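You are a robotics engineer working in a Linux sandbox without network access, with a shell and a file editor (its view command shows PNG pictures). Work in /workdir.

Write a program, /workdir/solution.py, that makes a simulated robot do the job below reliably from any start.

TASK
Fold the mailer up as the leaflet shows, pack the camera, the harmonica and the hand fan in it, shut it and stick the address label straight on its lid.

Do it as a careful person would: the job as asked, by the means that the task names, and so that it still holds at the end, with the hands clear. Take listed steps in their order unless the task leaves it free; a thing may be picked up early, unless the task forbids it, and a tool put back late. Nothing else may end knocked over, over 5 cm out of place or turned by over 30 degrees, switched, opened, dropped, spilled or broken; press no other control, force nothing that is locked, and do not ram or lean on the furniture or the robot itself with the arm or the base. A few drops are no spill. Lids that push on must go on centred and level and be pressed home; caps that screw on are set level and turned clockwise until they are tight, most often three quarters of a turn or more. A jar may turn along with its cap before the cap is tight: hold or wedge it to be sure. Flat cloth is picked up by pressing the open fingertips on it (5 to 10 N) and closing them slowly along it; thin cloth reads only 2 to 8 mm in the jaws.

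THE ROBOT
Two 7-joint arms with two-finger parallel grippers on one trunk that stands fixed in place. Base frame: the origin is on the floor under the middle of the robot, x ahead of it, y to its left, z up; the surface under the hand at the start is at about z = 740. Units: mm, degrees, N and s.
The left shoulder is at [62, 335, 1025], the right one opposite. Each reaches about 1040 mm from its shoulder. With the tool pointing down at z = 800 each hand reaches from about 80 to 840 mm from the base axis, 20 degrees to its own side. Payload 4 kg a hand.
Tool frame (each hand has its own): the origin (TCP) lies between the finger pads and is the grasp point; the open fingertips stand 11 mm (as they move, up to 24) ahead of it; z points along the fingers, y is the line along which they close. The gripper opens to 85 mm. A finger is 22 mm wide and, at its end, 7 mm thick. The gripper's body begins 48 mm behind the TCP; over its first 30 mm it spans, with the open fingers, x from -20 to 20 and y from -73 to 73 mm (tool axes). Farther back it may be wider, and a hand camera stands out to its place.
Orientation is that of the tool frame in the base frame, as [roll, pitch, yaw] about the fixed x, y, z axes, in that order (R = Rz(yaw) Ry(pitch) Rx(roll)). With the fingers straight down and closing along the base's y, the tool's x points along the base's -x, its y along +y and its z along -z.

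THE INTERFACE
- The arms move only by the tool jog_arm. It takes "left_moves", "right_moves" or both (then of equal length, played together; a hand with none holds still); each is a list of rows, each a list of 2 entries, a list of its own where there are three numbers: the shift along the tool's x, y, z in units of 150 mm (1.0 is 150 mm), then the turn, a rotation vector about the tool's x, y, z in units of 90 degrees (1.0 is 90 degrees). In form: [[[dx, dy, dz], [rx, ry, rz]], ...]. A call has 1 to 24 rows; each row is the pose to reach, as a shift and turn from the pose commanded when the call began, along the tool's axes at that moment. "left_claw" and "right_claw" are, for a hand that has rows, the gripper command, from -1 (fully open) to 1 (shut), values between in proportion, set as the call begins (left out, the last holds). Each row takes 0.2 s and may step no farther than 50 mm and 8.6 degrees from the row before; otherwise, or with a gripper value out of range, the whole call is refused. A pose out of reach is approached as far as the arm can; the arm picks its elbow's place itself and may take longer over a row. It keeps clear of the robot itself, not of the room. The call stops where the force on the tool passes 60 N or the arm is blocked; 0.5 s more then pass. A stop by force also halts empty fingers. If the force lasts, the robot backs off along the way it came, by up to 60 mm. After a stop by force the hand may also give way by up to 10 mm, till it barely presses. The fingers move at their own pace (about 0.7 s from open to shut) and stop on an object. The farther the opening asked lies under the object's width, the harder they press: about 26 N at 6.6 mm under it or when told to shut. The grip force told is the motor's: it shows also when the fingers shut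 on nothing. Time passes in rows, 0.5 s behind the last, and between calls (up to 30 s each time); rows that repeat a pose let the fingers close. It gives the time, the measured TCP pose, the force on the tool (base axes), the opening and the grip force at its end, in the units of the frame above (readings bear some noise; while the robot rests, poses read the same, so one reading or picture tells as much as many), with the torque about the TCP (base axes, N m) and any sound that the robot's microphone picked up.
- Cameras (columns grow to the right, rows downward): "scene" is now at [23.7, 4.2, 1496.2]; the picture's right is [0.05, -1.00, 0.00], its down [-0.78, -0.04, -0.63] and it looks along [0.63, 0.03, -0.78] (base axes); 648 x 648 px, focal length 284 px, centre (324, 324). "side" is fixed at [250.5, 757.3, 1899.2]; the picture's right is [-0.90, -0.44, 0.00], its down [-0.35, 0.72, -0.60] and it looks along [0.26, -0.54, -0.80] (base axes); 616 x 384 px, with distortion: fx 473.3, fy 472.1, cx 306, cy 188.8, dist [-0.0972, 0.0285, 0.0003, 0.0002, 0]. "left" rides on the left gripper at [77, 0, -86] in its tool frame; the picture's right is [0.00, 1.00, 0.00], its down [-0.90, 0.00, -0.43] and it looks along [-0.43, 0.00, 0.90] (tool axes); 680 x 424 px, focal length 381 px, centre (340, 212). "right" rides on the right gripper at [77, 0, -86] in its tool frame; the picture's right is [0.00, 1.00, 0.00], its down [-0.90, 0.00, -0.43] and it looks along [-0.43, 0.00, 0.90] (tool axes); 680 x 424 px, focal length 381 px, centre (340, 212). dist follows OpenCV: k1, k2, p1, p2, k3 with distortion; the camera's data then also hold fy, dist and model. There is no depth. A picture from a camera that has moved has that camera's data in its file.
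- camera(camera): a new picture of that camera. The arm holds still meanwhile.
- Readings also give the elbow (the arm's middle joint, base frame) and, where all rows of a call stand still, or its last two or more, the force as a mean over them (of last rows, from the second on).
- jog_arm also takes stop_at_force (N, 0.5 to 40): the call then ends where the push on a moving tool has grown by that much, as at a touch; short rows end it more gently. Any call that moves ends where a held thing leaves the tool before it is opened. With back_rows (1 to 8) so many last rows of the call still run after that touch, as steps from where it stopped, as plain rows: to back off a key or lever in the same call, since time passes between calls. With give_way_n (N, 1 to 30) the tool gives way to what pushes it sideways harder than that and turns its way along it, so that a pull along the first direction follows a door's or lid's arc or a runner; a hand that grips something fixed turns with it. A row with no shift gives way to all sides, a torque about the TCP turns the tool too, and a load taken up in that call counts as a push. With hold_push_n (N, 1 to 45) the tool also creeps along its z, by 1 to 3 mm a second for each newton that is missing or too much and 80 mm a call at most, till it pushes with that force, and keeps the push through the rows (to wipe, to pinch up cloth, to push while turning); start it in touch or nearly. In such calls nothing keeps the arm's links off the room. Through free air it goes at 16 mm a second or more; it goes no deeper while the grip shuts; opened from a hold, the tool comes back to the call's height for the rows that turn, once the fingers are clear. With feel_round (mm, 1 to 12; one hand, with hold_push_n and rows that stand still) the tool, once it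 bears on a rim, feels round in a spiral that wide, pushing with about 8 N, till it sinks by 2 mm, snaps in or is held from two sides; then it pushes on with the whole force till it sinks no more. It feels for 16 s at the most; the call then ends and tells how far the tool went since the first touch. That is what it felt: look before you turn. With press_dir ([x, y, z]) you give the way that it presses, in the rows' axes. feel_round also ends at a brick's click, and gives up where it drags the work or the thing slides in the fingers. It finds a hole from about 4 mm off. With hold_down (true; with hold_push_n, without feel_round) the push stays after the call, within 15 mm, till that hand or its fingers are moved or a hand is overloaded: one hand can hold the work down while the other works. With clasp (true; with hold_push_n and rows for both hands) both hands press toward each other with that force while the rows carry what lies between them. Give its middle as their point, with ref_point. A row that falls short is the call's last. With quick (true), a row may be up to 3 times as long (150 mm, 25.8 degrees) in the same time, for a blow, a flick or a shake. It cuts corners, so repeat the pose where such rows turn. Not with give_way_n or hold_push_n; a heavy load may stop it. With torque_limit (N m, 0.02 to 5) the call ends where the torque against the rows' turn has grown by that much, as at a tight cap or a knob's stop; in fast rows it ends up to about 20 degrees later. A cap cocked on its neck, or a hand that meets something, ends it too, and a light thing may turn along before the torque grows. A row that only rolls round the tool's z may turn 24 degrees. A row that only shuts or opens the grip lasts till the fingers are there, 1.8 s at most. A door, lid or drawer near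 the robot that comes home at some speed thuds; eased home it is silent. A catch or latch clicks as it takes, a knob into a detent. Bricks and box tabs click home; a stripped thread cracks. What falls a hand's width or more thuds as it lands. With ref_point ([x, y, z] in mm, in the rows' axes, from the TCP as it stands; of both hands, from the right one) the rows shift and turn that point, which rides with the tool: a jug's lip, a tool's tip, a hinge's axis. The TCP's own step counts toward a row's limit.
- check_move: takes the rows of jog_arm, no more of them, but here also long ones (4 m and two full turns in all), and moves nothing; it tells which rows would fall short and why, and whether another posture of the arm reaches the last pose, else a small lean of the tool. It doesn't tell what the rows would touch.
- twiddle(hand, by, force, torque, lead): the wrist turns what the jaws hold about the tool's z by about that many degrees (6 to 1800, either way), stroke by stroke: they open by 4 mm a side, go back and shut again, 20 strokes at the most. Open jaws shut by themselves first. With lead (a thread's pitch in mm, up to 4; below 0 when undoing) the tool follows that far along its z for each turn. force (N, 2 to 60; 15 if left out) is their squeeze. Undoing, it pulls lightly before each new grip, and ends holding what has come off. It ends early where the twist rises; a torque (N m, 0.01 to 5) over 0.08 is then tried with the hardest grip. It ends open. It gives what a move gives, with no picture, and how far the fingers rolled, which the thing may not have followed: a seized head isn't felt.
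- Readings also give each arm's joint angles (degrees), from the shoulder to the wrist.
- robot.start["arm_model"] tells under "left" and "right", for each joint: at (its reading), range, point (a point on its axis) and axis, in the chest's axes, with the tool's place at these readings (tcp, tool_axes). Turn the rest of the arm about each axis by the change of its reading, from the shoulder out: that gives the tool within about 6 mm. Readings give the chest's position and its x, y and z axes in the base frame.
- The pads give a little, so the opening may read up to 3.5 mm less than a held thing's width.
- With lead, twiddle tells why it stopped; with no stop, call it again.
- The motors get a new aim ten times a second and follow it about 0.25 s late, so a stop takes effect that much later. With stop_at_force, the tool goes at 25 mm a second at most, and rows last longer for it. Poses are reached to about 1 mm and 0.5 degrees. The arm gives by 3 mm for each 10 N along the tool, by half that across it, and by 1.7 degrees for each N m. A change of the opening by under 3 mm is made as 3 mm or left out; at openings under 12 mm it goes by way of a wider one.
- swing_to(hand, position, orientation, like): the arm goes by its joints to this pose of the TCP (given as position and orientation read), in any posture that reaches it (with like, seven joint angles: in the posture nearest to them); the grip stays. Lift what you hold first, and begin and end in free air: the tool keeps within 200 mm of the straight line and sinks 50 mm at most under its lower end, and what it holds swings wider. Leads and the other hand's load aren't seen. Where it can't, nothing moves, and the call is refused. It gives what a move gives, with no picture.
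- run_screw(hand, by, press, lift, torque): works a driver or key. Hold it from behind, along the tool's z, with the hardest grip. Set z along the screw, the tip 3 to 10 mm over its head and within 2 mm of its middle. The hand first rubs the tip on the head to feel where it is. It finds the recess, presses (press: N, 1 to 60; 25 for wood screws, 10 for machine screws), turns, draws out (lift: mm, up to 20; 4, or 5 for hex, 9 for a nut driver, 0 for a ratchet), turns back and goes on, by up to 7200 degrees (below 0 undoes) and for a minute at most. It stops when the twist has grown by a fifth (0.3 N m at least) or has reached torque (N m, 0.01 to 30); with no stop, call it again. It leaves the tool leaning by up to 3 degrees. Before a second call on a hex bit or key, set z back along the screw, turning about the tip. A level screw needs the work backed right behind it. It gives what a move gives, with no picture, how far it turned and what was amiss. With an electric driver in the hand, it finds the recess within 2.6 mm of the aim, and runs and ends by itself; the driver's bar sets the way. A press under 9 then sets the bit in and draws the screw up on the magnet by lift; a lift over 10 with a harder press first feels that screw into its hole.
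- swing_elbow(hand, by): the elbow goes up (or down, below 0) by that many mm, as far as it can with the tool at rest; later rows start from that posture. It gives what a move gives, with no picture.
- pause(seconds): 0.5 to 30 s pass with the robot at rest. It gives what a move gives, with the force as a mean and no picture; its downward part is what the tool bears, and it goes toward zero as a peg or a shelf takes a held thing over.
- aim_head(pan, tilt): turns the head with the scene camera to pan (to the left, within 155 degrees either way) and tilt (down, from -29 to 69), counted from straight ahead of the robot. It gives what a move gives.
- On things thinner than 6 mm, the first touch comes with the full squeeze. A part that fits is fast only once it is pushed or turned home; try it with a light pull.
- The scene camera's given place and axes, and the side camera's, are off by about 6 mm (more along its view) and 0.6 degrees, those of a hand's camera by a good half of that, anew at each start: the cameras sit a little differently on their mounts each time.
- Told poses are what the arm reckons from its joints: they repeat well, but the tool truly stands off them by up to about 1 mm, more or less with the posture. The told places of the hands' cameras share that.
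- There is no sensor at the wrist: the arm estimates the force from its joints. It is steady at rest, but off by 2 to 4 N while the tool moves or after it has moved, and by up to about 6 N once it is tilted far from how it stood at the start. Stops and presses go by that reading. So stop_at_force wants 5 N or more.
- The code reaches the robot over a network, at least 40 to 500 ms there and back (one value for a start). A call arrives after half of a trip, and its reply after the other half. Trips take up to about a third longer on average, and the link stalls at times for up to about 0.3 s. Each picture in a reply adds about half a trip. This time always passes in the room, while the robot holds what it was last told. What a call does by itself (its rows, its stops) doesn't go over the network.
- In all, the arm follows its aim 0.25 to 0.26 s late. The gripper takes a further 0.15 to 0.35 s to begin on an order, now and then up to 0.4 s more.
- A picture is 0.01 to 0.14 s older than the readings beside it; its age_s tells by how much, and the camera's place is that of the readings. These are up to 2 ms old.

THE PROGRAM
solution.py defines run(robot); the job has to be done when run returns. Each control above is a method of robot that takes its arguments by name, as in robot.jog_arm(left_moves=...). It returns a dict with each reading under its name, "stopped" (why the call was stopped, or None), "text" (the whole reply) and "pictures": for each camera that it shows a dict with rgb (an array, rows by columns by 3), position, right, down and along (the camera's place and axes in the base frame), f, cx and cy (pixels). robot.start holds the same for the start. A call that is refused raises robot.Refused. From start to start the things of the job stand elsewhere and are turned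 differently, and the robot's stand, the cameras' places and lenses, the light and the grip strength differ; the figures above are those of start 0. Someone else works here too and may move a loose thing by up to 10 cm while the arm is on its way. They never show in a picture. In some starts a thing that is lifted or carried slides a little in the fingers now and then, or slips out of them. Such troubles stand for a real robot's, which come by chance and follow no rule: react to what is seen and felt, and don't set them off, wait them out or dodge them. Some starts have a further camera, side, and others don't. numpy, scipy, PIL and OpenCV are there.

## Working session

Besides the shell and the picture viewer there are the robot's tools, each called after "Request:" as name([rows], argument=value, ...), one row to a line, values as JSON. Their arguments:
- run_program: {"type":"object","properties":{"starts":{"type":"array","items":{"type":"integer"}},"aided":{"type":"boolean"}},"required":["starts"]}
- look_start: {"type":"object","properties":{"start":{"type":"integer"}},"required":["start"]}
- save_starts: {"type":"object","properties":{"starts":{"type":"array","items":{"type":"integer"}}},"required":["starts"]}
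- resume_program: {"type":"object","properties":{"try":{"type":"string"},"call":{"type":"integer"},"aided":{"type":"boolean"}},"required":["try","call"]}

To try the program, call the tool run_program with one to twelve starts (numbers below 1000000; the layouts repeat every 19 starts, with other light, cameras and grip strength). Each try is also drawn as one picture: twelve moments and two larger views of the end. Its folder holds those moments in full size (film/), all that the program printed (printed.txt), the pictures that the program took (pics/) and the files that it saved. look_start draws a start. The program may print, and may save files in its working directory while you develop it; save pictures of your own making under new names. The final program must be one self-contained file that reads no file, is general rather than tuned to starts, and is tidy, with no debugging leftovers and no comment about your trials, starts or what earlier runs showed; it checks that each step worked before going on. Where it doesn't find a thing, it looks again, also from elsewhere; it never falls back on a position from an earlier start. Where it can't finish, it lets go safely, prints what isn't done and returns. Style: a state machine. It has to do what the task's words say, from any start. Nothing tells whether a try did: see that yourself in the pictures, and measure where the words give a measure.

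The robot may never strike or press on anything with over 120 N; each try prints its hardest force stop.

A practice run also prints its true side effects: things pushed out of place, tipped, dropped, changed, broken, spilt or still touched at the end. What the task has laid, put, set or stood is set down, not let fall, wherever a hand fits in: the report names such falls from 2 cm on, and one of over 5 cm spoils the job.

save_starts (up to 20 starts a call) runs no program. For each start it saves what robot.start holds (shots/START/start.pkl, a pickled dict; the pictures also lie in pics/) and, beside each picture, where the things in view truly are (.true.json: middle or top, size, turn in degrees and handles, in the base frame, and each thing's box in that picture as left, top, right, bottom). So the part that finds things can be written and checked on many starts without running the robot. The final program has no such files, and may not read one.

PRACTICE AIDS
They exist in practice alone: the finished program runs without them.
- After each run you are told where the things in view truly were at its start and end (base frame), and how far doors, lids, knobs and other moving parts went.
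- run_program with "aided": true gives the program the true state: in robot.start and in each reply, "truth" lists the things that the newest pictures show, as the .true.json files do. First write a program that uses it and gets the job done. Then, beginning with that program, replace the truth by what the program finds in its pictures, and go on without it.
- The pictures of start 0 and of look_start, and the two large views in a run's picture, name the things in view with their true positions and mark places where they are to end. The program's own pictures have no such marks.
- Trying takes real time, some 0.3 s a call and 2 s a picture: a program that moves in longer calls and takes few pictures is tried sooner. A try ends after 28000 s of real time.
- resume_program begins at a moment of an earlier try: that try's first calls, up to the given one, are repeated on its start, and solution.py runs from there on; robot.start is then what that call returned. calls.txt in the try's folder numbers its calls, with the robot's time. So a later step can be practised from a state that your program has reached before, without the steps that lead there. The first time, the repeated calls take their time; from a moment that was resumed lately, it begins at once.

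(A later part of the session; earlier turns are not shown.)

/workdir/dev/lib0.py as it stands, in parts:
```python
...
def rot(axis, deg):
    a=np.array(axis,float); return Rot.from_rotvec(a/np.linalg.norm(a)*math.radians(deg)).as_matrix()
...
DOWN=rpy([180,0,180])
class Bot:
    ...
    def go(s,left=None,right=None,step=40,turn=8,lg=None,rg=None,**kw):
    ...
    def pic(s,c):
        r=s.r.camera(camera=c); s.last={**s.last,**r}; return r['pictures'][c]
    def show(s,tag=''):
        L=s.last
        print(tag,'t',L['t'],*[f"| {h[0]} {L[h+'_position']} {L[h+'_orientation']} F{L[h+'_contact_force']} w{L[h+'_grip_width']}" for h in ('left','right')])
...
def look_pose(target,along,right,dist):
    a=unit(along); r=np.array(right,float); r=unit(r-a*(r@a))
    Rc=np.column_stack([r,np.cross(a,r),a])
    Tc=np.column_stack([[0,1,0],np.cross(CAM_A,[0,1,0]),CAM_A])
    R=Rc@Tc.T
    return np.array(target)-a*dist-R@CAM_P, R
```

```bash
cd /workdir; cat > dev/e1.py <<'E'
def run(robot):
    b=Bot(robot)
    print(json.dumps(robot.start.get('truth')))
    b.go(left=[look_pose([900,116,880],[1,0,-0.45],[0,1,0],380)])
    b.show(); print(b.last['text']); print(list(b.last.keys()), list(b.last['pictures'].keys()))
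    b.pic('left')
    for y in (270,116,-30):
      for z in (930,810):
        b.go(left=[look_pose([875+(z-810)*0.25,y,z],[1,0,-0.45],[0,1,0],200)]); b.pic('left')
    b.go(left=[look_pose([450,-30,740],[0,0,-1],[0,1,0],450)]); b.pic('left')
    b.go(left=[look_pose([450,-30,740],[0,0,-1],[0,1,0],300)]); b.pic('left')
    b.go(left=[look_pose([480,370,815],[0,0,-1],[0,1,0],230)]); b.pic('left')
    b.go(left=[look_pose([480,370,800],[0.0,-1,-0.7],[1,0,0],260)]); b.pic('left')
    b.pic('scene')
    print(json.dumps(b.last.get('truth')))
E
cat dev/lib0.py dev/e1.py > solution.py
```

```text
(no output)
```

Request:
run_program(starts=[0], aided=true)

```text
start 0: the program ran to its end; ended at 30 s after 23 calls; force stops 0; side effects: none; picture: runs/002_start0/film.png
truly, at the start (base frame, mm): mailer middle [420.0, -34.0, 741.0], turned -83.0 degrees; camera middle [588.0, -354.0, 750.0], turned -36.0 degrees; mailer inside top [424.0, -34.0, 743.0], turned -83.0 degrees; harmonica middle [422.0, -371.0, 749.0], turned 90.0 degrees; hand fan middle [750.0, -205.0, 748.0], turned -110.0 degrees; address label middle [480.0, 370.0, 815.0], turned -102.0 degrees; mailer right inner wall middle [447.0, -246.0, 741.0], turned to 0.0 degrees (shut 90.0, open 0.0); mailer left outer wall middle [403.0, 103.0, 741.0], turned to 0.0 degrees (shut 90.0, open 0.0); mailer left back ear middle [500.0, 106.0, 741.0], turned to 0.0 degrees (shut 90.0, open 0.0); mailer left wall top middle [398.0, 140.0, 741.0], turned to 0.0 degrees (shut 90.0, open 0.0); mailer right wall top middle [443.0, -209.0, 741.0], turned to 0.0 degrees (shut 90.0, open 0.0); mailer left inner wall middle [393.0, 177.0, 741.0], turned to 0.0 degrees (shut 90.0, open 0.0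); mailer back wall middle [518.0, -22.0, 741.0], turned to -0.0 degrees (shut 90.0, open 0.0); mailer left front ear middle [307.0, 81.0, 741.0], turned to -0.0 degrees (shut 90.0, open 0.0); mailer right back ear middle [533.0, -150.0, 741.0], turned to 0.0 degrees (shut 90.0, open 0.0); mailer left lid wing middle [600.0, 108.0, 741.0], turned to 0.0 degrees (shut 90.0, open 0.0)
truly, at the end (base frame, mm): mailer middle [420.0, -34.0, 741.0], turned -83.0 degrees; camera middle [588.0, -354.0, 750.0], turned -36.0 degrees; mailer inside top [424.0, -34.0, 743.0], turned -83.0 degrees; harmonica middle [422.0, -371.0, 749.0], turned 90.0 degrees; hand fan middle [750.0, -205.0, 748.0], turned -110.0 degrees; address label middle [480.0, 370.0, 815.0], turned -102.0 degrees; label feeder middle [517.0, 362.0, 777.0], turned -102.0 degrees; mailer right inner wall middle [447.0, -246.0, 741.0], turned to 0.0 degrees (shut 90.0, open 0.0); mailer right wall top middle [443.0, -209.0, 741.0], turned to 0.0 degrees (shut 90.0, open 0.0); mailer left lid wing middle [600.0, 108.0, 741.0], turned to 0.0 degrees (shut 90.0, open 0.0); mailer left inner wall middle [393.0, 177.0, 741.0], turned to 0.0 degrees (shut 90.0, open 0.0); mailer right back ear middle [533.0, -150.0, 741.0], turned to 0.0 degrees (shut 90.0, open 0.0); mailer left back ear middle [500.0, 106.0, 741.0], turned to 0.0 degrees (shut 90.0, open 0.0); mailer right outer wall middle [438.0, -171.0, 741.0], turned to 0.0 degrees (shut 90.0, open 0.0); mailer left wall top middle [398.0, 140.0, 741.0], turned to 0.0 degrees (shut 90.0, open 0.0); mailer right lid wing middle [630.0, -126.0, 741.0], turned to 0.0 degrees (shut 90.0, open 0.0)
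truly, parts that move: mailer right inner wall turns from 90 (shut) to 0 (open) degrees: 0 at the start, 0 to 0 on the way, 0 at the end; mailer left outer wall turns from 90 (shut) to 0 (open) degrees: 0 at the start, 0 to 0 on the way, 0 at the end; mailer left back ear turns from 90 (shut) to 0 (open) degrees: 0 at the start, 0 to 0 on the way, 0 at the end; mailer left wall top turns from 90 (shut) to 0 (open) degrees: 0 at the start, 0 to 0 on the way, 0 at the end; mailer right wall top turns from 90 (shut) to 0 (open) degrees: 0 at the start, 0 to 0 on the way, 0 at the end; mailer left inner wall turns from 90 (shut) to 0 (open) degrees: 0 at the start, 0 to 0 on the way, 0 at the end; mailer back wall turns from 90 (shut) to 0 (open) degrees: -0 at the start, -0 to -0 on the way, -0 at the end; mailer left front ear turns from 90 (shut) to 0 (open) degrees: -0 at the start, -0 to -0 on the way, -0 at the end
.0], "size": [162.0, 101.0], "yaw": -83.0}, {"name": "harmonica", "centre": [422.0, -371.0, 749.0], "size": [102.0, 28.0, 19.0], "yaw": 90.0, "tilt": 0, "foot_top_z": [740.0, 759.0]}, {"name": "hand fan", "centre": [750.0, -205.0, 748.0], "size": [160.0, 26.0, 17.0], "yaw": -110.0, "tilt": 0, "foot_top_z": [740.0, 757.0]}, {"name": "address label", "centre": [480.0, 370.0, 815.0], "size": [100.0, 90.0, 0.0], "yaw": -102.0, "tilt": 0, "foot_top_z": [814.0, 816.0]}, {"name": "label feeder", "centre": [517.0, 362.0, 777.0], "size": [120.0, 118.0, 75.0], "yaw": -102.0, "tilt": 0, "foot_top_z": [740.0, 815.0]}, {"name": "mailer right inner wall", "centre": [447.0, -246.0, 741.0], "handles": [[451.0, -272.0, 741.0]], "moves": "turns", "axis": [-0.99, -0.13, 0.0], "pivot": [443.0, -212.0, 741.0], "now": 0.0, "shut_open": [90.0, 0.0]}, {"name": "mailer right wall top",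 "centre": [443.0, -209.0, 741.0], "moves": "turns", "axis": [-0.99, -0.13, 0.0], "pivot": [442.0, -205.0, 741.0], "now": 0.0, "shut_open": [90.0, 0.0]}, {"name": "mailer left lid wing", "centre": [600.0, 108.0, 741.0], "handles": [[609.0, 135.0, 741.0]], "moves": "turns", "axis": [0.99, 0.13, 0.0], "pivot": [601.0, 82.0, 741.0], "now": 0.0, "shut_open": [90.0, 0.0]}, {"name": "mailer left inner wall", "centre": [393.0, 177.0, 741.0], "handles": [[390.0, 203.0, 741.0]], "moves": "turns", "axis": [0.99, 0.13, 0.0], "pivot": [397.0, 143.0, 741.0], "now": 0.0, "shut_open": [90.0, 0.0]}, {"name": "mailer right back ear", "centre": [533.0, -150.0, 741.0], "handles": [[532.0, -173.0, 741.0]], "moves": "turns", "axis": [-0.99, -0.13, 0.0], "pivot": [531.0, -121.0, 741.0], "now": 0.0, "shut_open": [90.0, 0.0]}, {"name": "mailer left back ear", "centre": [500.0, 106.0, 741.0], "handles": [[493.0, 128.0, 741.0]], "moves": "turns", "axis": [0.99, 0.13, 0.0], "pivot": [506.0, 78.0, 741.0], "now": 0.0, "shut_open": [90.0, 0.0]}, {"name": "mailer right outer wall", "centre": [438.0, -171.0, 741.0], "moves": "turns", "axis": [-0.99, -0.13, 0.0], "pivot": [433.0, -137.0, 741.0], "now": 0.0, "shut_open": [90.0, 0.0]}, {"name": "mailer left wall top", "centre": [398.0, 140.0, 741.0], "moves": "turns", "axis": [0.99, 0.13, 0.0], "pivot": [398.0, 137.0, 741.0], "now": 0.0, "shut_open": [90.0, 0.0]}, {"name": "mailer right lid wing", "centre": [630.0, -126.0, 741.0], "handles": [[646.0, -150.0, 741.0]], "moves": "turns", "axis": [-0.99, -0.13, 0.0], "pivot": [624.0, -101.0, 741.0], "now": 0.0, "shut_open": [90.0, 0.0]}]
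```

```bash
cd /workdir; ls -R runs; cat runs/002_start0/calls.txt | cut -c1-200; cut -c1-600 runs/002_start0/printed.txt
```

```text
runs:
002_start0

runs/002_start0:
calls.txt
film
film.png
pics
printed.txt
solution.py

runs/002_start0/film:
00_0s.png
01_7s.png
02_7s.png
03_13s.png
04_13s.png
05_21s.png
06_21s.png
07_26s.png
08_26s.png
09_30s.png
10_30s.png
11_30s.png

runs/002_start0/pics:
000_left.json
000_left.png
000_right.json
000_right.png
000_scene.json
000_scene.png
000_side.json
000_side.png
002_left.json
002_left.png
004_left.json
004_left.png
007_left.json
007_left.png
009_left.json
009_left.png
012_left.json
012_left.png
014_left.json
014_left.png
016_left.json
016_left.png
019_left.json
019_left.png
021_left.json
021_left.png
024_left.json
024_left.png
026_left.json
026_left.png
027_scene.json
027_scene.png
1 1.9 s jog_arm
2 2.2 s camera
3 4.3 s jog_arm
4 4.6 s camera
5 7.0 s jog_arm
6 7.3 s camera
7 9.9 s jog_arm
8 10.3 s camera
9 12.7 s jog_arm
10 13.0 s camera
11 15.0 s jog_arm
12 15.2 s camera
13 16.9 s jog_arm
14 17.2 s camera
15 20.6 s jog_arm
16 20.8 s camera
17 22.7 s jog_arm
18 22.9 s camera
19 26.0 s jog_arm
20 26.3 s camera
21 29.1 s jog_arm
22 29.5 s camera
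23 29.9 s camera
[{"name": "mailer", "centre": [420.0, -34.0, 741.0], "size": [206.0, 128.0, 3.0], "yaw": -83.0, "tilt": 0, "foot_top_z": [740.0, 743.0]}, {"name": "camera", "centre": [588.0, -354.0, 750.0], "size": [92.0, 54.0, 20.0], "yaw": -36.0, "tilt": 0, "foot_top_z": [740.0, 760.0]}, {"name": "mailer inside", "top": [424.0, -34.0, 743.0], "size": [162.0, 101.0], "yaw": -83.0}, {"name": "harmonica", "centre": [422.0, -371.0, 749.0], "size": [102.0, 28.0, 19.0], "yaw": 90.0, "tilt": 0, "foot_top_z": [740.0, 759.0]}, {"name": "hand fan", "centre": [750.0, -205.0, 748.0], "size": [160.0, 26.0, 17.0], "yaw":
 t 1.9 | l [668.0, 115.8, 1020.4] [179.8, 40.1, 179.8] F[-1.8, 0.5, -0.1] w85.3 | r [564.5, -399.1, 988.5] [180.0, 0.0, 180.0] F[-0.2, 0.5, -0.9] w85.3
t: 1.9
left_position: [668.0, 115.8, 1020.4]
left_orientation: [179.8, 40.1, 179.8]
left_contact_force: [-1.8, 0.5, -0.1]
left_moment: [-0.07, -0.02, -0.12]
left_grip_width: 85.3
left_gripper_force: 0.0
left_joint angles: [22.6, 26.2, -7.4, 91.6, 41.8, 32.5, 122.1]
left_elbow: [232.9, 264.0, 1403.0]
right_position: [564.5, -399.1, 988.5]
right_orientation: [180.0, 0.0, 180.0]
right_contact_force: [-0.2, 0.5, -0.9]
right_moment: [-0.13, -0.04, 0.02]
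right_grip_width: 85.3
right_gripper_force: 0.2
right_joint angles: [27.1, 41.5, 67.2, 78.9, -37.9, 83.8, -141.6]
right_elbow: [316.0, -208.7, 1335.9]
left joints allow a turn about the tool's z of: [60.0, -360.0]
chest position: [-0.1, -0.2, 1025.0]
chest axes: [[1.0, 0.0, -0.0001], [0.0, 1.0, 0.0], [0.0001, 0.0, 1.0]]
head pan, tilt: [3.1, 50.9]
['stopped', 'text', 't', 'left_position', 'left_orientation', 'left_contact_force', 'left_moment', 'left_grip_width', 'left_gripper_force', 'left_joint angles', 'left_elbow', 'right_position', 'right_orientation', 'right_contact_force', 'right_moment', 'right_grip_width', 'right_gripper_force', 'right_joint angles', 'right_elbow', "left joints allow a turn about the tool's z of", 'chest position', 'chest axes', 'head pan, tilt', 'truth', 'pictures'] []
SHORT left 76.2 t: 20.6
left_position: [546.8, -29.4, 1038.4]
left_orientation: [-180.0, -12.0, -179.9]
left_contact_force: [1.3, 1.1, 1.3]
left_moment: [-0.14, 0.35, 0.03]
left_grip_width: 85.3
left_gripper_force: 0.1
left_joint angles: [31.9, 58.8, -9.8, 13.6, 1.3, 117.5, 142.6]
left_elbow: [368.0, 145.1, 1243.9]
left hand out of reach, approached as far as the arm can: row 9 (row 9: joint 6 at its end (1 is at
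SHORT left 105.5 t: 22.7
left_position: [580.9, -30.2, 891.5]
left_orientation: [179.9, -12.2, -179.8]
left_contact_force: [0.8, 0.6, 1.2]
left_moment: [-0.12, 0.15, -0.05]
left_grip_width: 85.3
left_gripper_force: 0.1
left_joint angles: [29.1, 63.4, -10.4, 30.9, 2.5, 96.2, 145.3]
left_elbow: [390.8, 152.1, 1214.1]
right_position: [564.5, -399.0, 988.5]
right_orientation: [180.0, 0.0, 180.0]
right_contact_force: [
SHORT left 102.2 t: 26.0
left_position: [609.5, 369.3, 902.3]
left_orientation: [-179.4, -12.1, 179.8]
left_contact_force: [0.0, -0.8, 2.1]
left_moment: [0.09, 0.04, -0.04]
left_grip_width: 85.3
left_gripper_force: 0.1
left_joint angles: [-13.7, 51.0, -22.8, 58.5, 16.4, 85.6, 174.0]
left_elbow: [375.0, 413.0, 1292.1]
right_position: [564.4, -399.2, 988.5]
right_orientation: [180.0, 0.0, 180.0]
right_contact_force:
SHORT left 135.5 t: 29.1
left_position: [598.4, 411.5, 890.3]
left_orientation: [-176.6, 6.4, 144.9]
left_contact_force: [0.5, 1.0, 0.2]
left_moment: [-0.08, 0.06, 0.07]
left_grip_width: 85.3
left_gripper_force: 0.1
left_joint angles: [-39.2, 91.2, -123.8, 80.2, 94.5, 116.3, 175.2]
left_elbow: [376.9, 608.1, 1021.0]
left hand out of reach, approached as far as the arm can: row 6 (row 6: joint 6, 7 at its end (1 is
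[{"name": "mailer", "centre": [420.0, -34.0, 741.0], "size": [206.0, 128.0, 3.0], "yaw": -83.0, "tilt": 0, "foot_top_z": [740.0, 743.0]}, {"name": "camera", "centre": [588.0, -354.0, 750.0], "size": [92.0, 54.0, 20.0], "yaw": -36.0, "tilt": 0, "foot_top_z": [740.0, 760.0]}, {"name": "mailer inside", "top": [424.0, -34.0, 743.0], "size": [162.0, 101.0], "yaw": -83.0}, {"name": "harmonica", "centre": [422.0, -371.0, 749.0], "size": [102.0, 28.0, 19.0], "yaw": 90.0, "tilt": 0, "foot_top_z": [740.0, 759.0]}, {"name": "hand fan", "centre": [750.0, -205.0, 748.0], "size": [160.0, 26.0, 17.0], "yaw":
```

View /workdir/runs/002_start0/film.png

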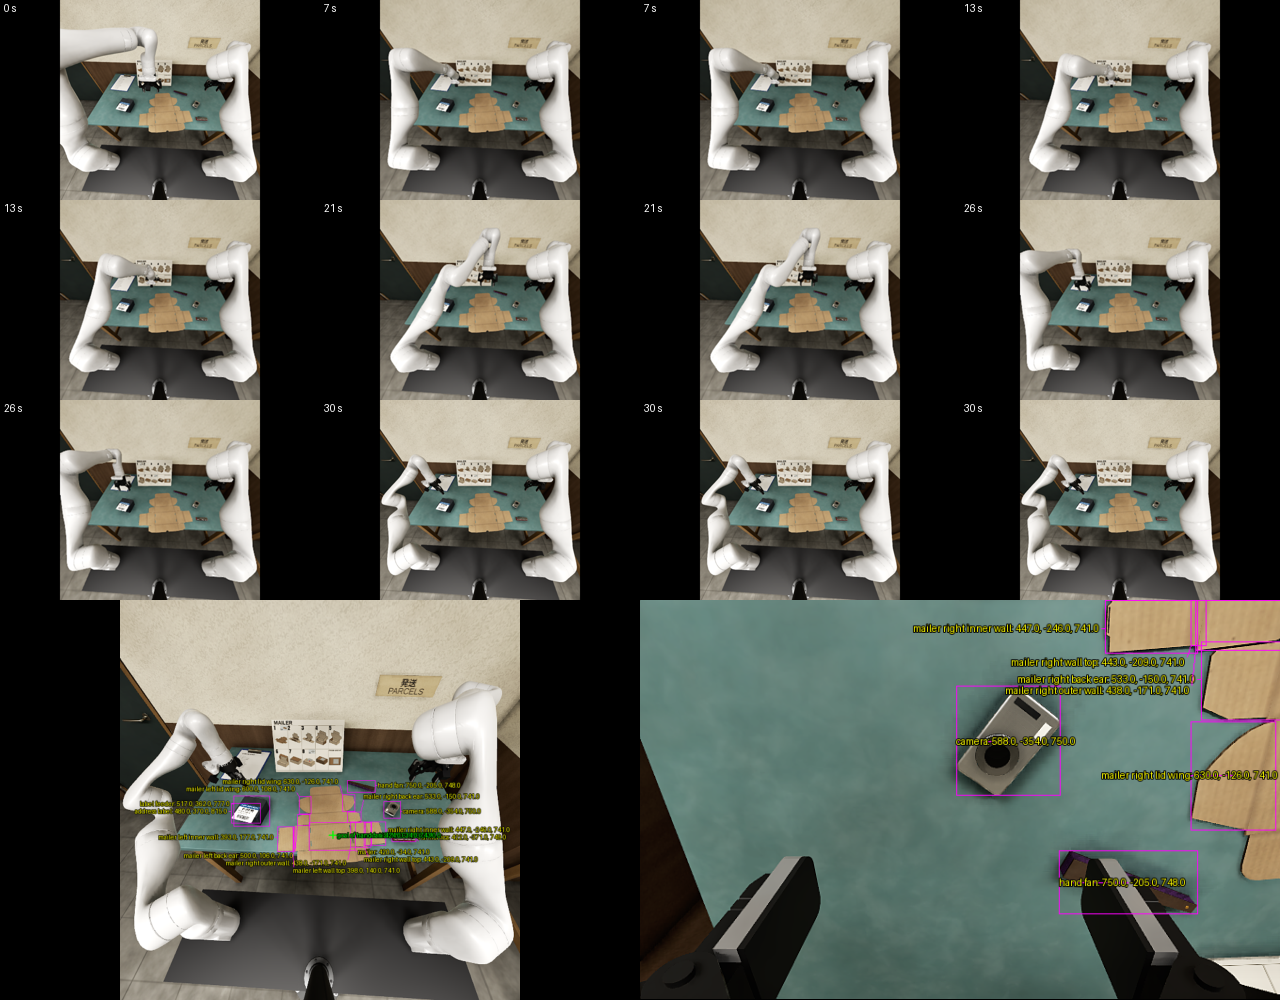

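```bash
cd /workdir; cat > dev/mont.py <<'E'
import sys
from PIL import Image, ImageDraw
def mont(files,out,cols=2,scale=1.0,flip=False):
    ims=[Image.open(f).convert('RGB') for f in files]
    if flip: ims=[m.rotate(180) for m in ims]
    w=int(max(m.width for m in ims)*scale); h=int(max(m.height for m in ims)*scale)
    W=Image.new('RGB',(w*cols,h*((len(ims)+cols-1)//cols)))
    for i,(m,f) in enumerate(zip(ims,files)):
        m=m.resize((int(m.width*scale),int(m.height*scale)),Image.LANCZOS); ImageDraw.Draw(m).text((3,3),f.split('/')[-1],fill=(255,255,0))
        W.paste(m,((i%cols)*w,(i//cols)*h))
    W.save(out)
if __name__=='__main__':
    mont(sys.argv[5:],sys.argv[1],int(sys.argv[2]),float(sys.argv[3]),sys.argv[4]=='1')
E
P=runs/002_start0/pics; python3 dev/mont.py v/a.png 1 2.2 1 $P/002_left.png;  python3 dev/mont.py v/b.png 2 1.3 1 $P/004_left.png $P/007_left.png $P/009_left.png $P/012_left.png $P/014_left.png $P/016_left.png; python3 dev/mont.py v/c.png 2 1.2 1 $P/019_left.png $P/021_left.png $P/024_left.png $P/026_left.png
```

```text
(no output)
```

View /workdir/v/a.png

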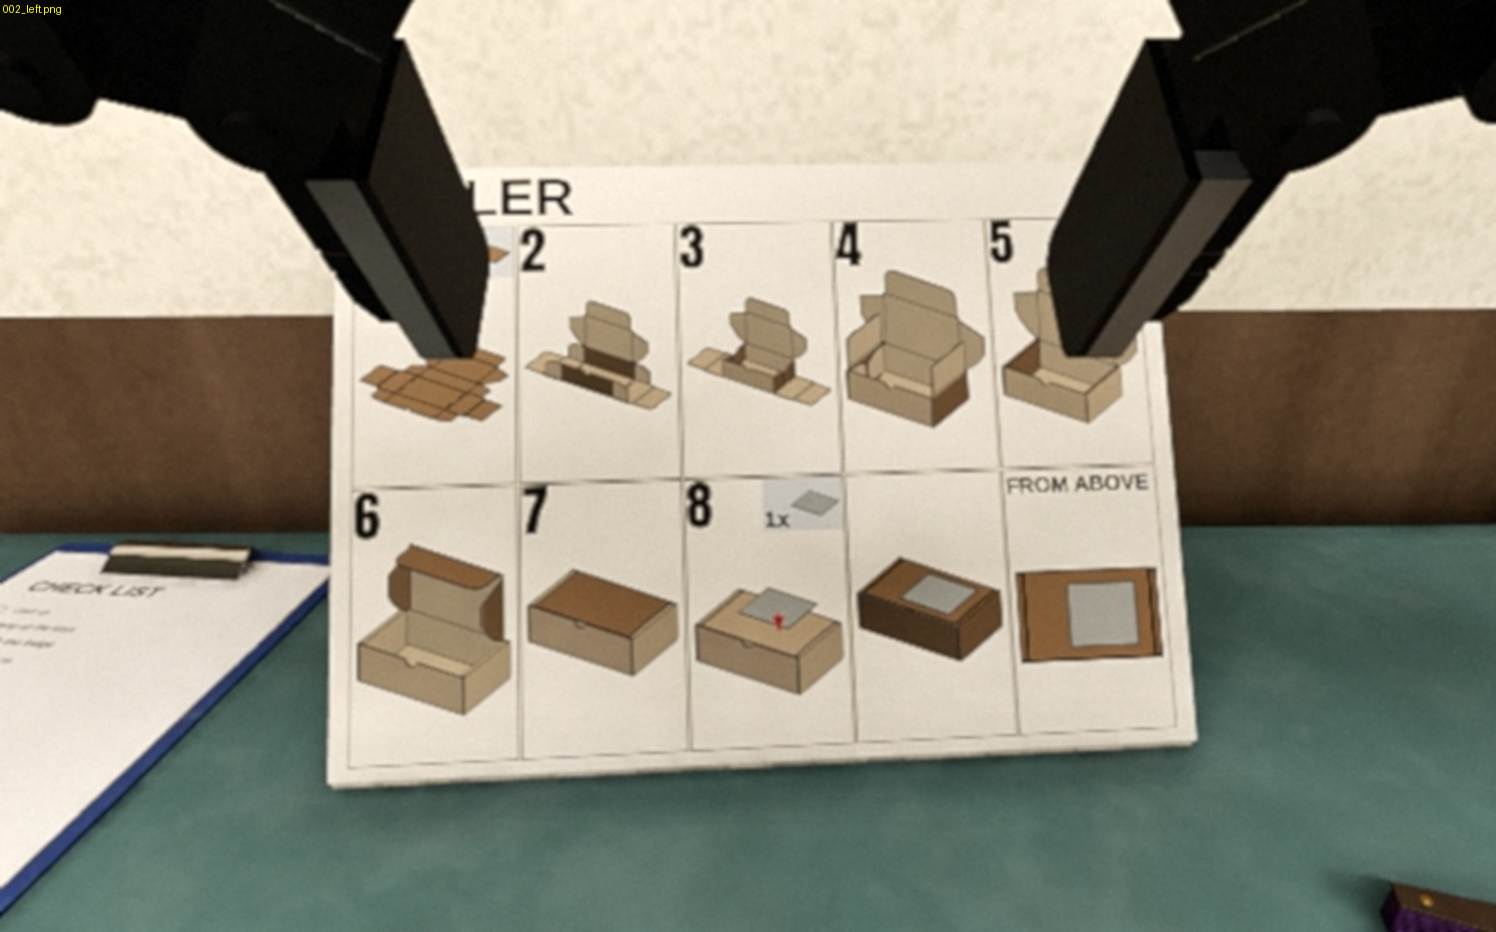

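View /workdir/v/b.png

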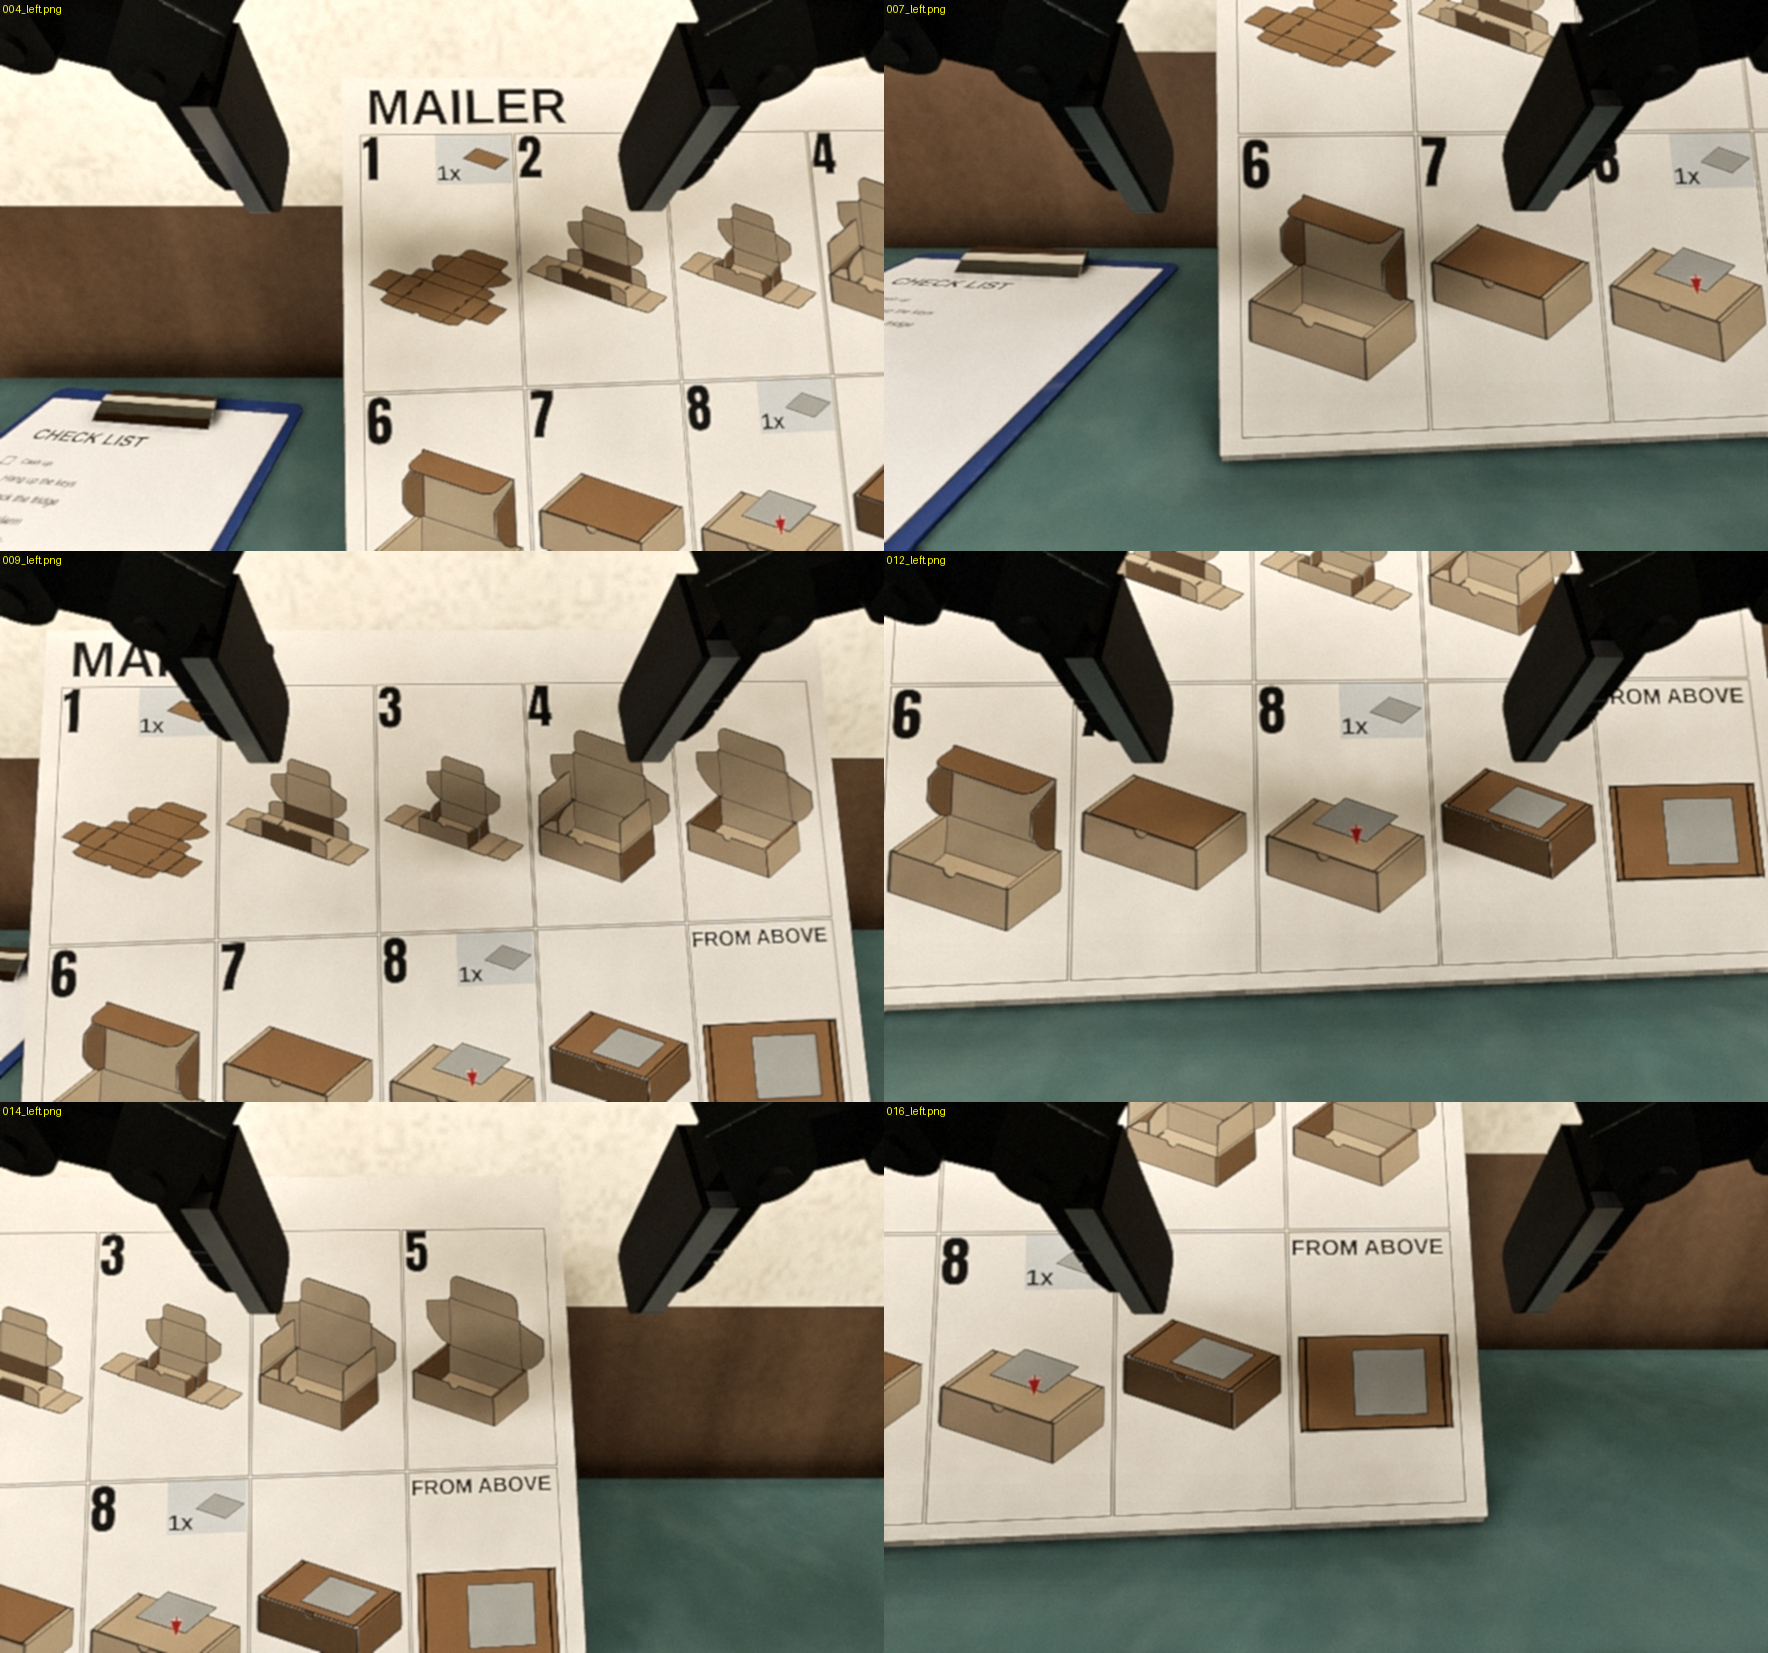

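View /workdir/v/c.png

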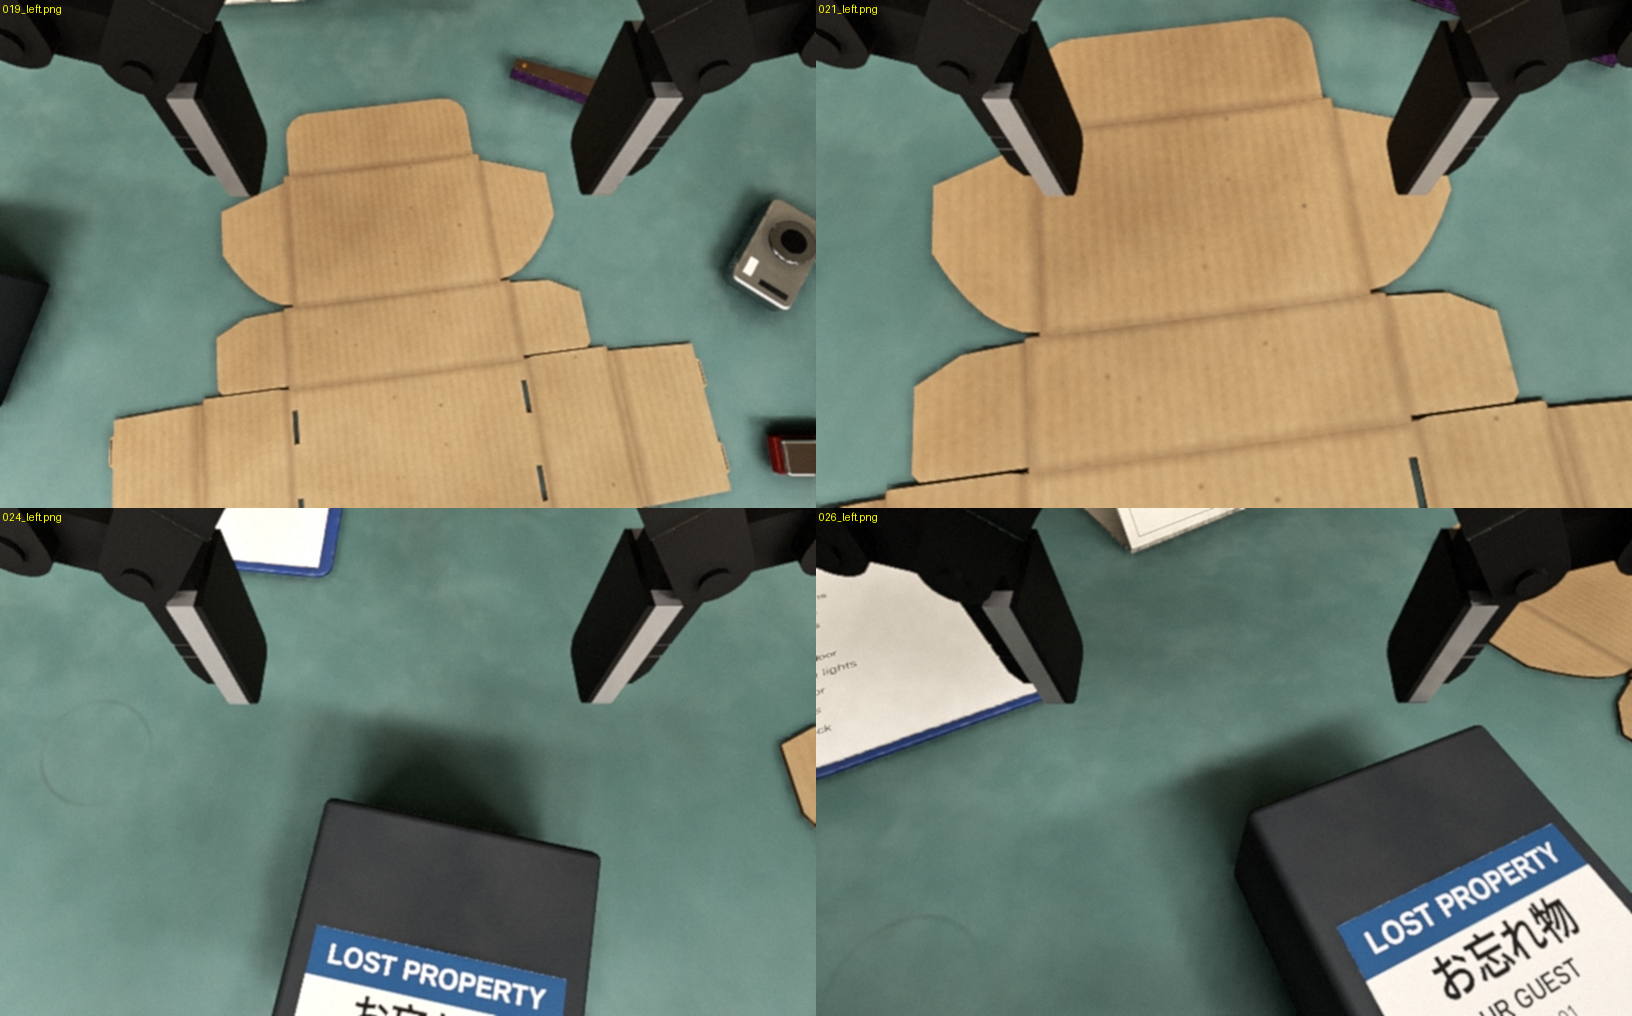

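```bash
cd /workdir; cat > dev/geo.py <<'E'
import json,glob,numpy as np,cv2
from PIL import Image
names={}
for s in range(19):
    for f in glob.glob(f'shots/{s}/pics/*.true.json'):
        th={t['name']:t for t in json.load(open(f))['things']}
        if 'mailer' not in th: continue
        m=th['mailer']
        ax=[np.array(t['axis'][:2])*(1 if 'left' in n else -1) for n,t in th.items() if 'axis' in t and ('left' in n or 'right' in n)]
        a=np.radians(m['yaw']+90); U=np.array([np.cos(a),np.sin(a)]); V=np.array([-U[1],U[0]]); c=np.array(m['centre'][:2])
        for n,t in th.items():
            if 'pivot' in t:
                g=lambda p:[(np.array(p[:2])-c)@U,(np.array(p[:2])-c)@V]
                names.setdefault(n,[]).append(g(t['pivot'])+g(t['centre'])+(g(t['handles'][0]) if 'handles' in t else [0,0]))
for n,v in sorted(names.items()): print(n,len(v),np.round(np.mean(v,0),1))
def load(f):
    p=json.load(open(f.replace('.png','.json'))); p={k:(np.array(v) if isinstance(v,list) else v) for k,v in p.items()}
    p['rgb']=np.array(Image.open(f).convert('RGB')); return p
def rect(p,c,yaw,z=743,k=3):
    a=np.radians(yaw+90); U=np.array([np.cos(a),np.sin(a),0]); V=np.array([-U[1],U[0],0])
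    uu,vv=np.meshgrid(340-np.arange(490*k)/k,270-np.arange(540*k)/k,indexing='ij')
    P=np.array([c[0],c[1],z])+uu[...,None]*U+vv[...,None]*V-p['position']
    d=P@p['along']; x=p['cx']+p['f']*(P@p['right'])/d-.5; y=p['cy']+p['f']*(P@p['down'])/d-.5
    im=cv2.remap(p['rgb'],x.astype('f4'),y.astype('f4'),cv2.INTER_CUBIC)
    for u in range(-150,341,50):
        cv2.line(im,(0,(340-u)*k),(20,(340-u)*k),(255,255,0)); cv2.putText(im,str(u),(22,(340-u)*k+4),0,.5,(255,255,0))
    return im
Image.fromarray(rect(load('runs/002_start0/pics/019_left.png'),[420,-34],-82.7)).save('v/a.png')
E
python3 dev/geo.py
```

```text
mailer back wall 56 [64.   0.  98.6  0.1  0.   0. ]
mailer front wall 48 [-64.1   0.  -98.1  -0.1   0.    0. ]
mailer left back ear 72 [ 99.3  99.9  97.2 128.9  93.3 151.9]
mailer left front ear 64 [-99.2 100.  -97.1 128.7 -93.1 151.9]
mailer left inner wall 68 [-0.000e+00  1.792e+02 -0.000e+00  2.133e+02 -1.000e-01  2.395e+02]
mailer left lid wing 40 [193.7  92.4 195.8 118.4 208.9 144.6]
mailer left outer wall 76 [  0.  103.2  -0.  137.9   0.    0. ]
mailer left wall top 76 [-1.000e-01  1.723e+02 -1.000e-01  1.759e+02  0.000e+00  0.000e+00]
mailer lid 28 [133.    0.2 195.6   0.    0.    0. ]
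mailer right back ear 16 [  99.3 -100.3   97.3 -129.2   93.4 -152.2]
mailer right front ear 36 [ -99.3  -99.8  -97.5 -128.6  -93.7 -151.8]
mailer right inner wall 52 [-2.000e-01 -1.790e+02 -2.000e-01 -2.131e+02 -1.000e-01 -2.395e+02]
mailer right lid wing 16 [ 194.   -91.7  196.2 -118.3  209.4 -144.4]
mailer right outer wall 36 [  -0.4 -103.3   -0.5 -138.1    0.     0. ]
mailer right wall top 44 [  -0.3 -172.4   -0.5 -175.9    0.     0. ]
mailer tuck flap 16 [257.3   0.7 288.6   1.1 311.8   1.1]
```

View /workdir/v/a.png

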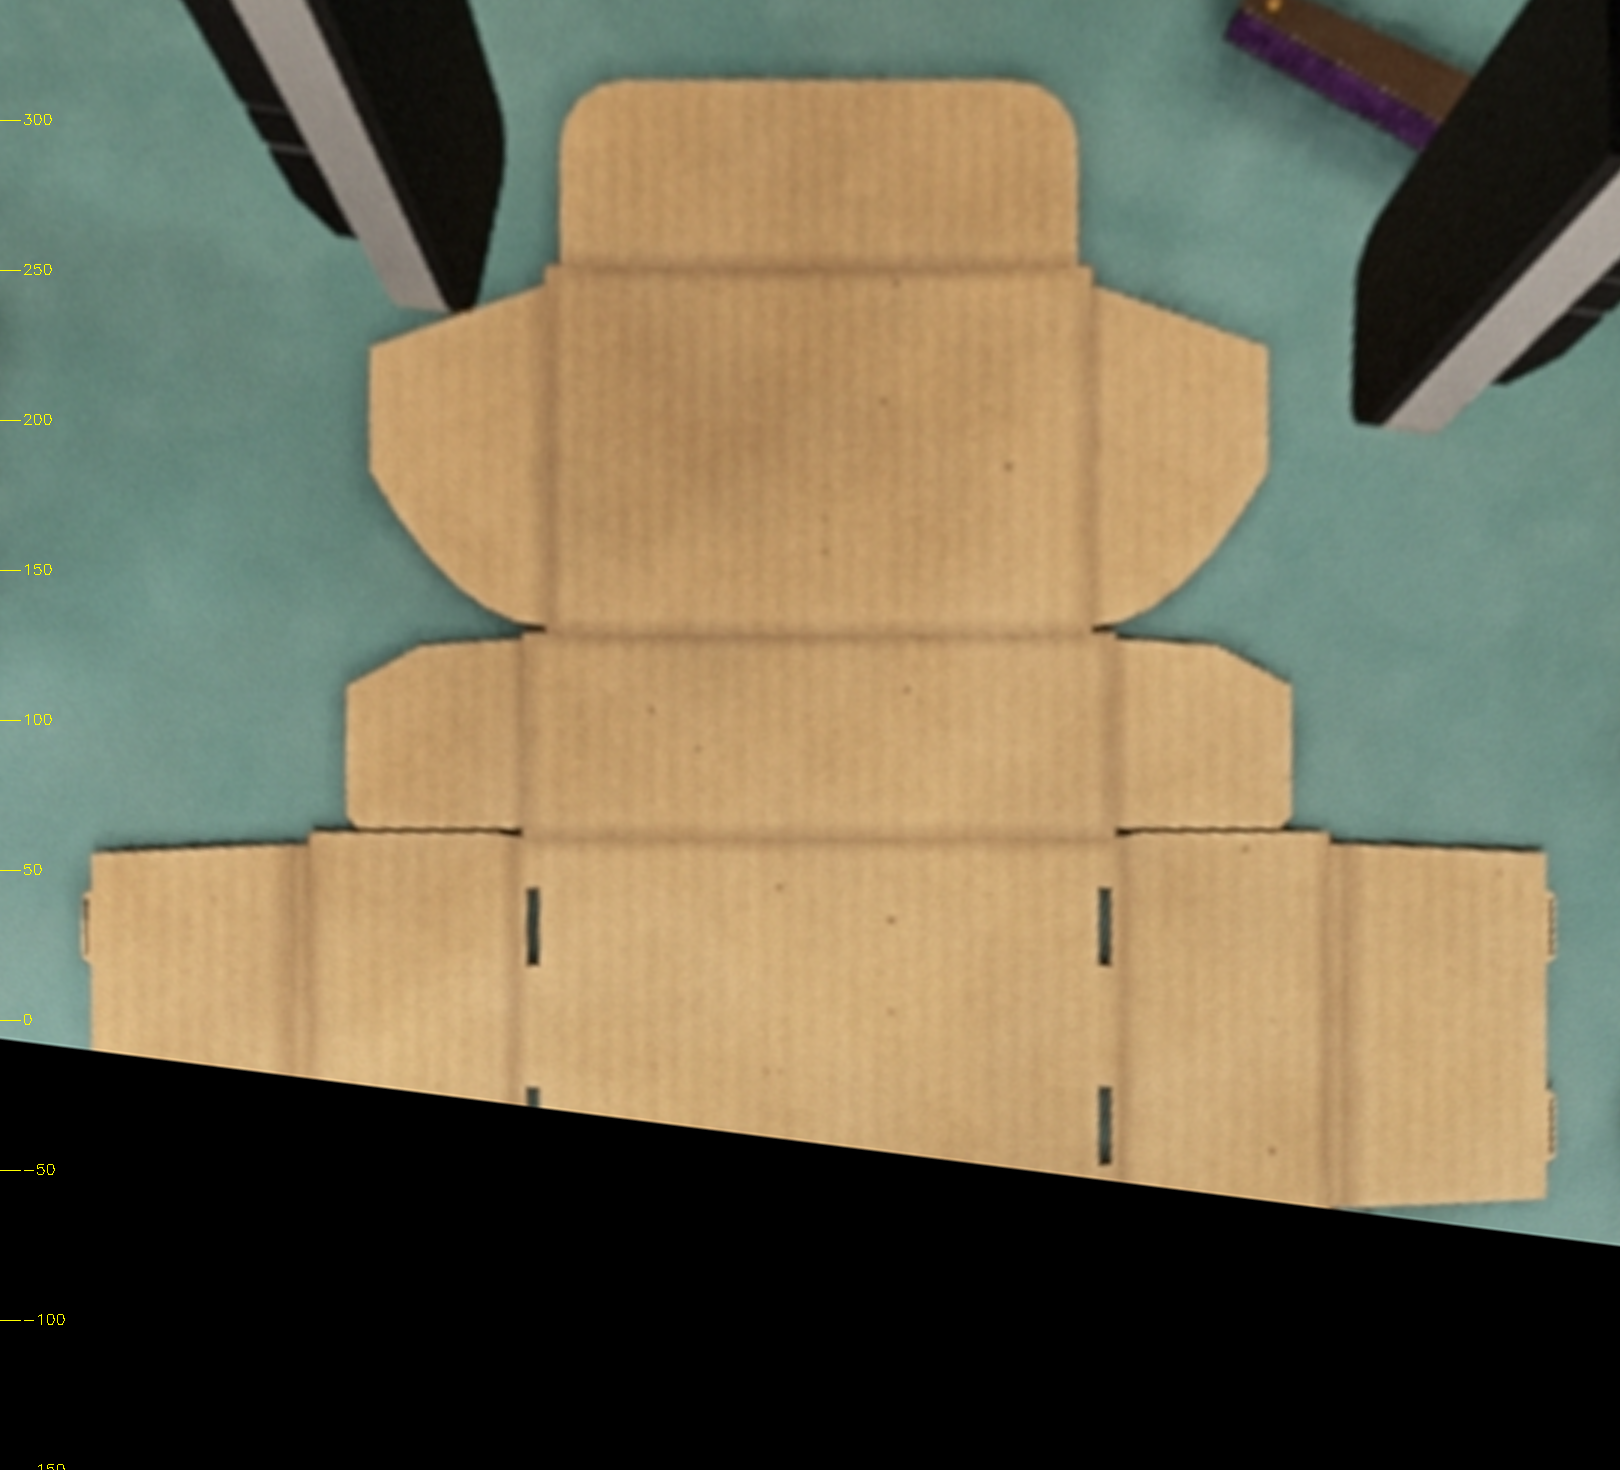

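```bash
cd /workdir; cat >> dev/lib0.py <<'E'
def tiplen(w): return 11+math.sqrt(57.5**2-(w/2-5.7)**2)-44
SH={'mailer ':'','left ':'L','right ':'R','front ':'f','back ':'b','inner wall':'in','outer wall':'out','wall top':'top','lid wing':'wing','tuck flap':'tuck'}
def tr(b,tag=''):
    o=[]
    for t in b.last.get('truth',[]):
        n=t['name']
        if n=='mailer': o.append(f"M{t['centre']} y{t['yaw']} t{t['tilt']}")
        elif 'now' in t:
            for k,v in SH.items(): n=n.replace(k,v)
            o.append(f"{n}={t['now']:.0f}")
    L=b.last
    print(tag,f"t{L['t']:.0f}",' '.join(sorted(o)),'FL',np.round(L['left_contact_force']),'FR',np.round(L['right_contact_force']), *[l for l in L['text'].split('\n') if 'sound' in l or 'heard' in l or 'click' in l])
class Box:
    def __init__(s,x,y,yaw,z=740.): s.o=np.array([x,y,z]); s.R=rot([0,0,1],yaw)
    def P(s,u,v,z): return s.o+s.R@np.array([u,v,z],float)
    def pose(s,pt,R,ref=(0,0,24.2)):
        Rw=s.R@R; return s.P(*pt)-Rw@np.array(ref,float),Rw
def hand(yaw=0,lean=0,toward=0):
    """fingers down, turned by yaw; the wrist leans by lean toward the azimuth"""
    a=math.radians(toward); return rot([-math.sin(a),math.cos(a),0],lean)@rot([0,0,1],yaw)@DOWN
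E
cat > dev/e2.py <<'E'
def run(robot):
    b=Bot(robot); B=Box(420,-34,7.3)
    RL=hand(0,30,90)
    b.go(left=[B.pose((0,30,60),RL)],right=[B.pose((0,-262,60),hand())],lg=0,rg=0)
    b.go(left=[B.pose((0,30,12),RL)])
    b.go(left=[B.pose((0,30,0),RL)],step=1,stop_at_force=6); b.show('touchL')
    b.go(left=[B.pose((0,30,3),RL)],step=1); b.show('pressL')
    b.go(right=[B.pose((0,-262,6),hand())])
    b.go(right=[B.pose((0,-262,-6),hand())],step=1,stop_at_force=6); b.show('touchR'); print(b.last['text'])
    b.go(right=[B.pose((0,-262,0.7),hand())]); b.show('R')
    b.pic('side'); tr(b)
    ref=(0,8,24.2)
    for v in (-249,-248,-247,-246,-245):
        b.go(right=[B.pose((0,v,0.7),hand(),ref)],step=2); tr(b,v); b.show()
    for a in (2,5,10,20,30,45,60,75,90):
        r=142; A=math.radians(a)
        b.go(right=[B.pose((0,-103.2-r*math.cos(A),0.7+r*math.sin(A)),hand(),ref)],step=4); tr(b,a)
        if a in (10,45): b.pic('scene')
    b.go(right=[B.pose((0,-250,160),hand(),ref)]); tr(b,'rel')
    b.last=robot.pause(seconds=5); tr(b,'5s')
E
cat dev/lib0.py dev/e2.py > solution.py
```

```text
(no output)
```

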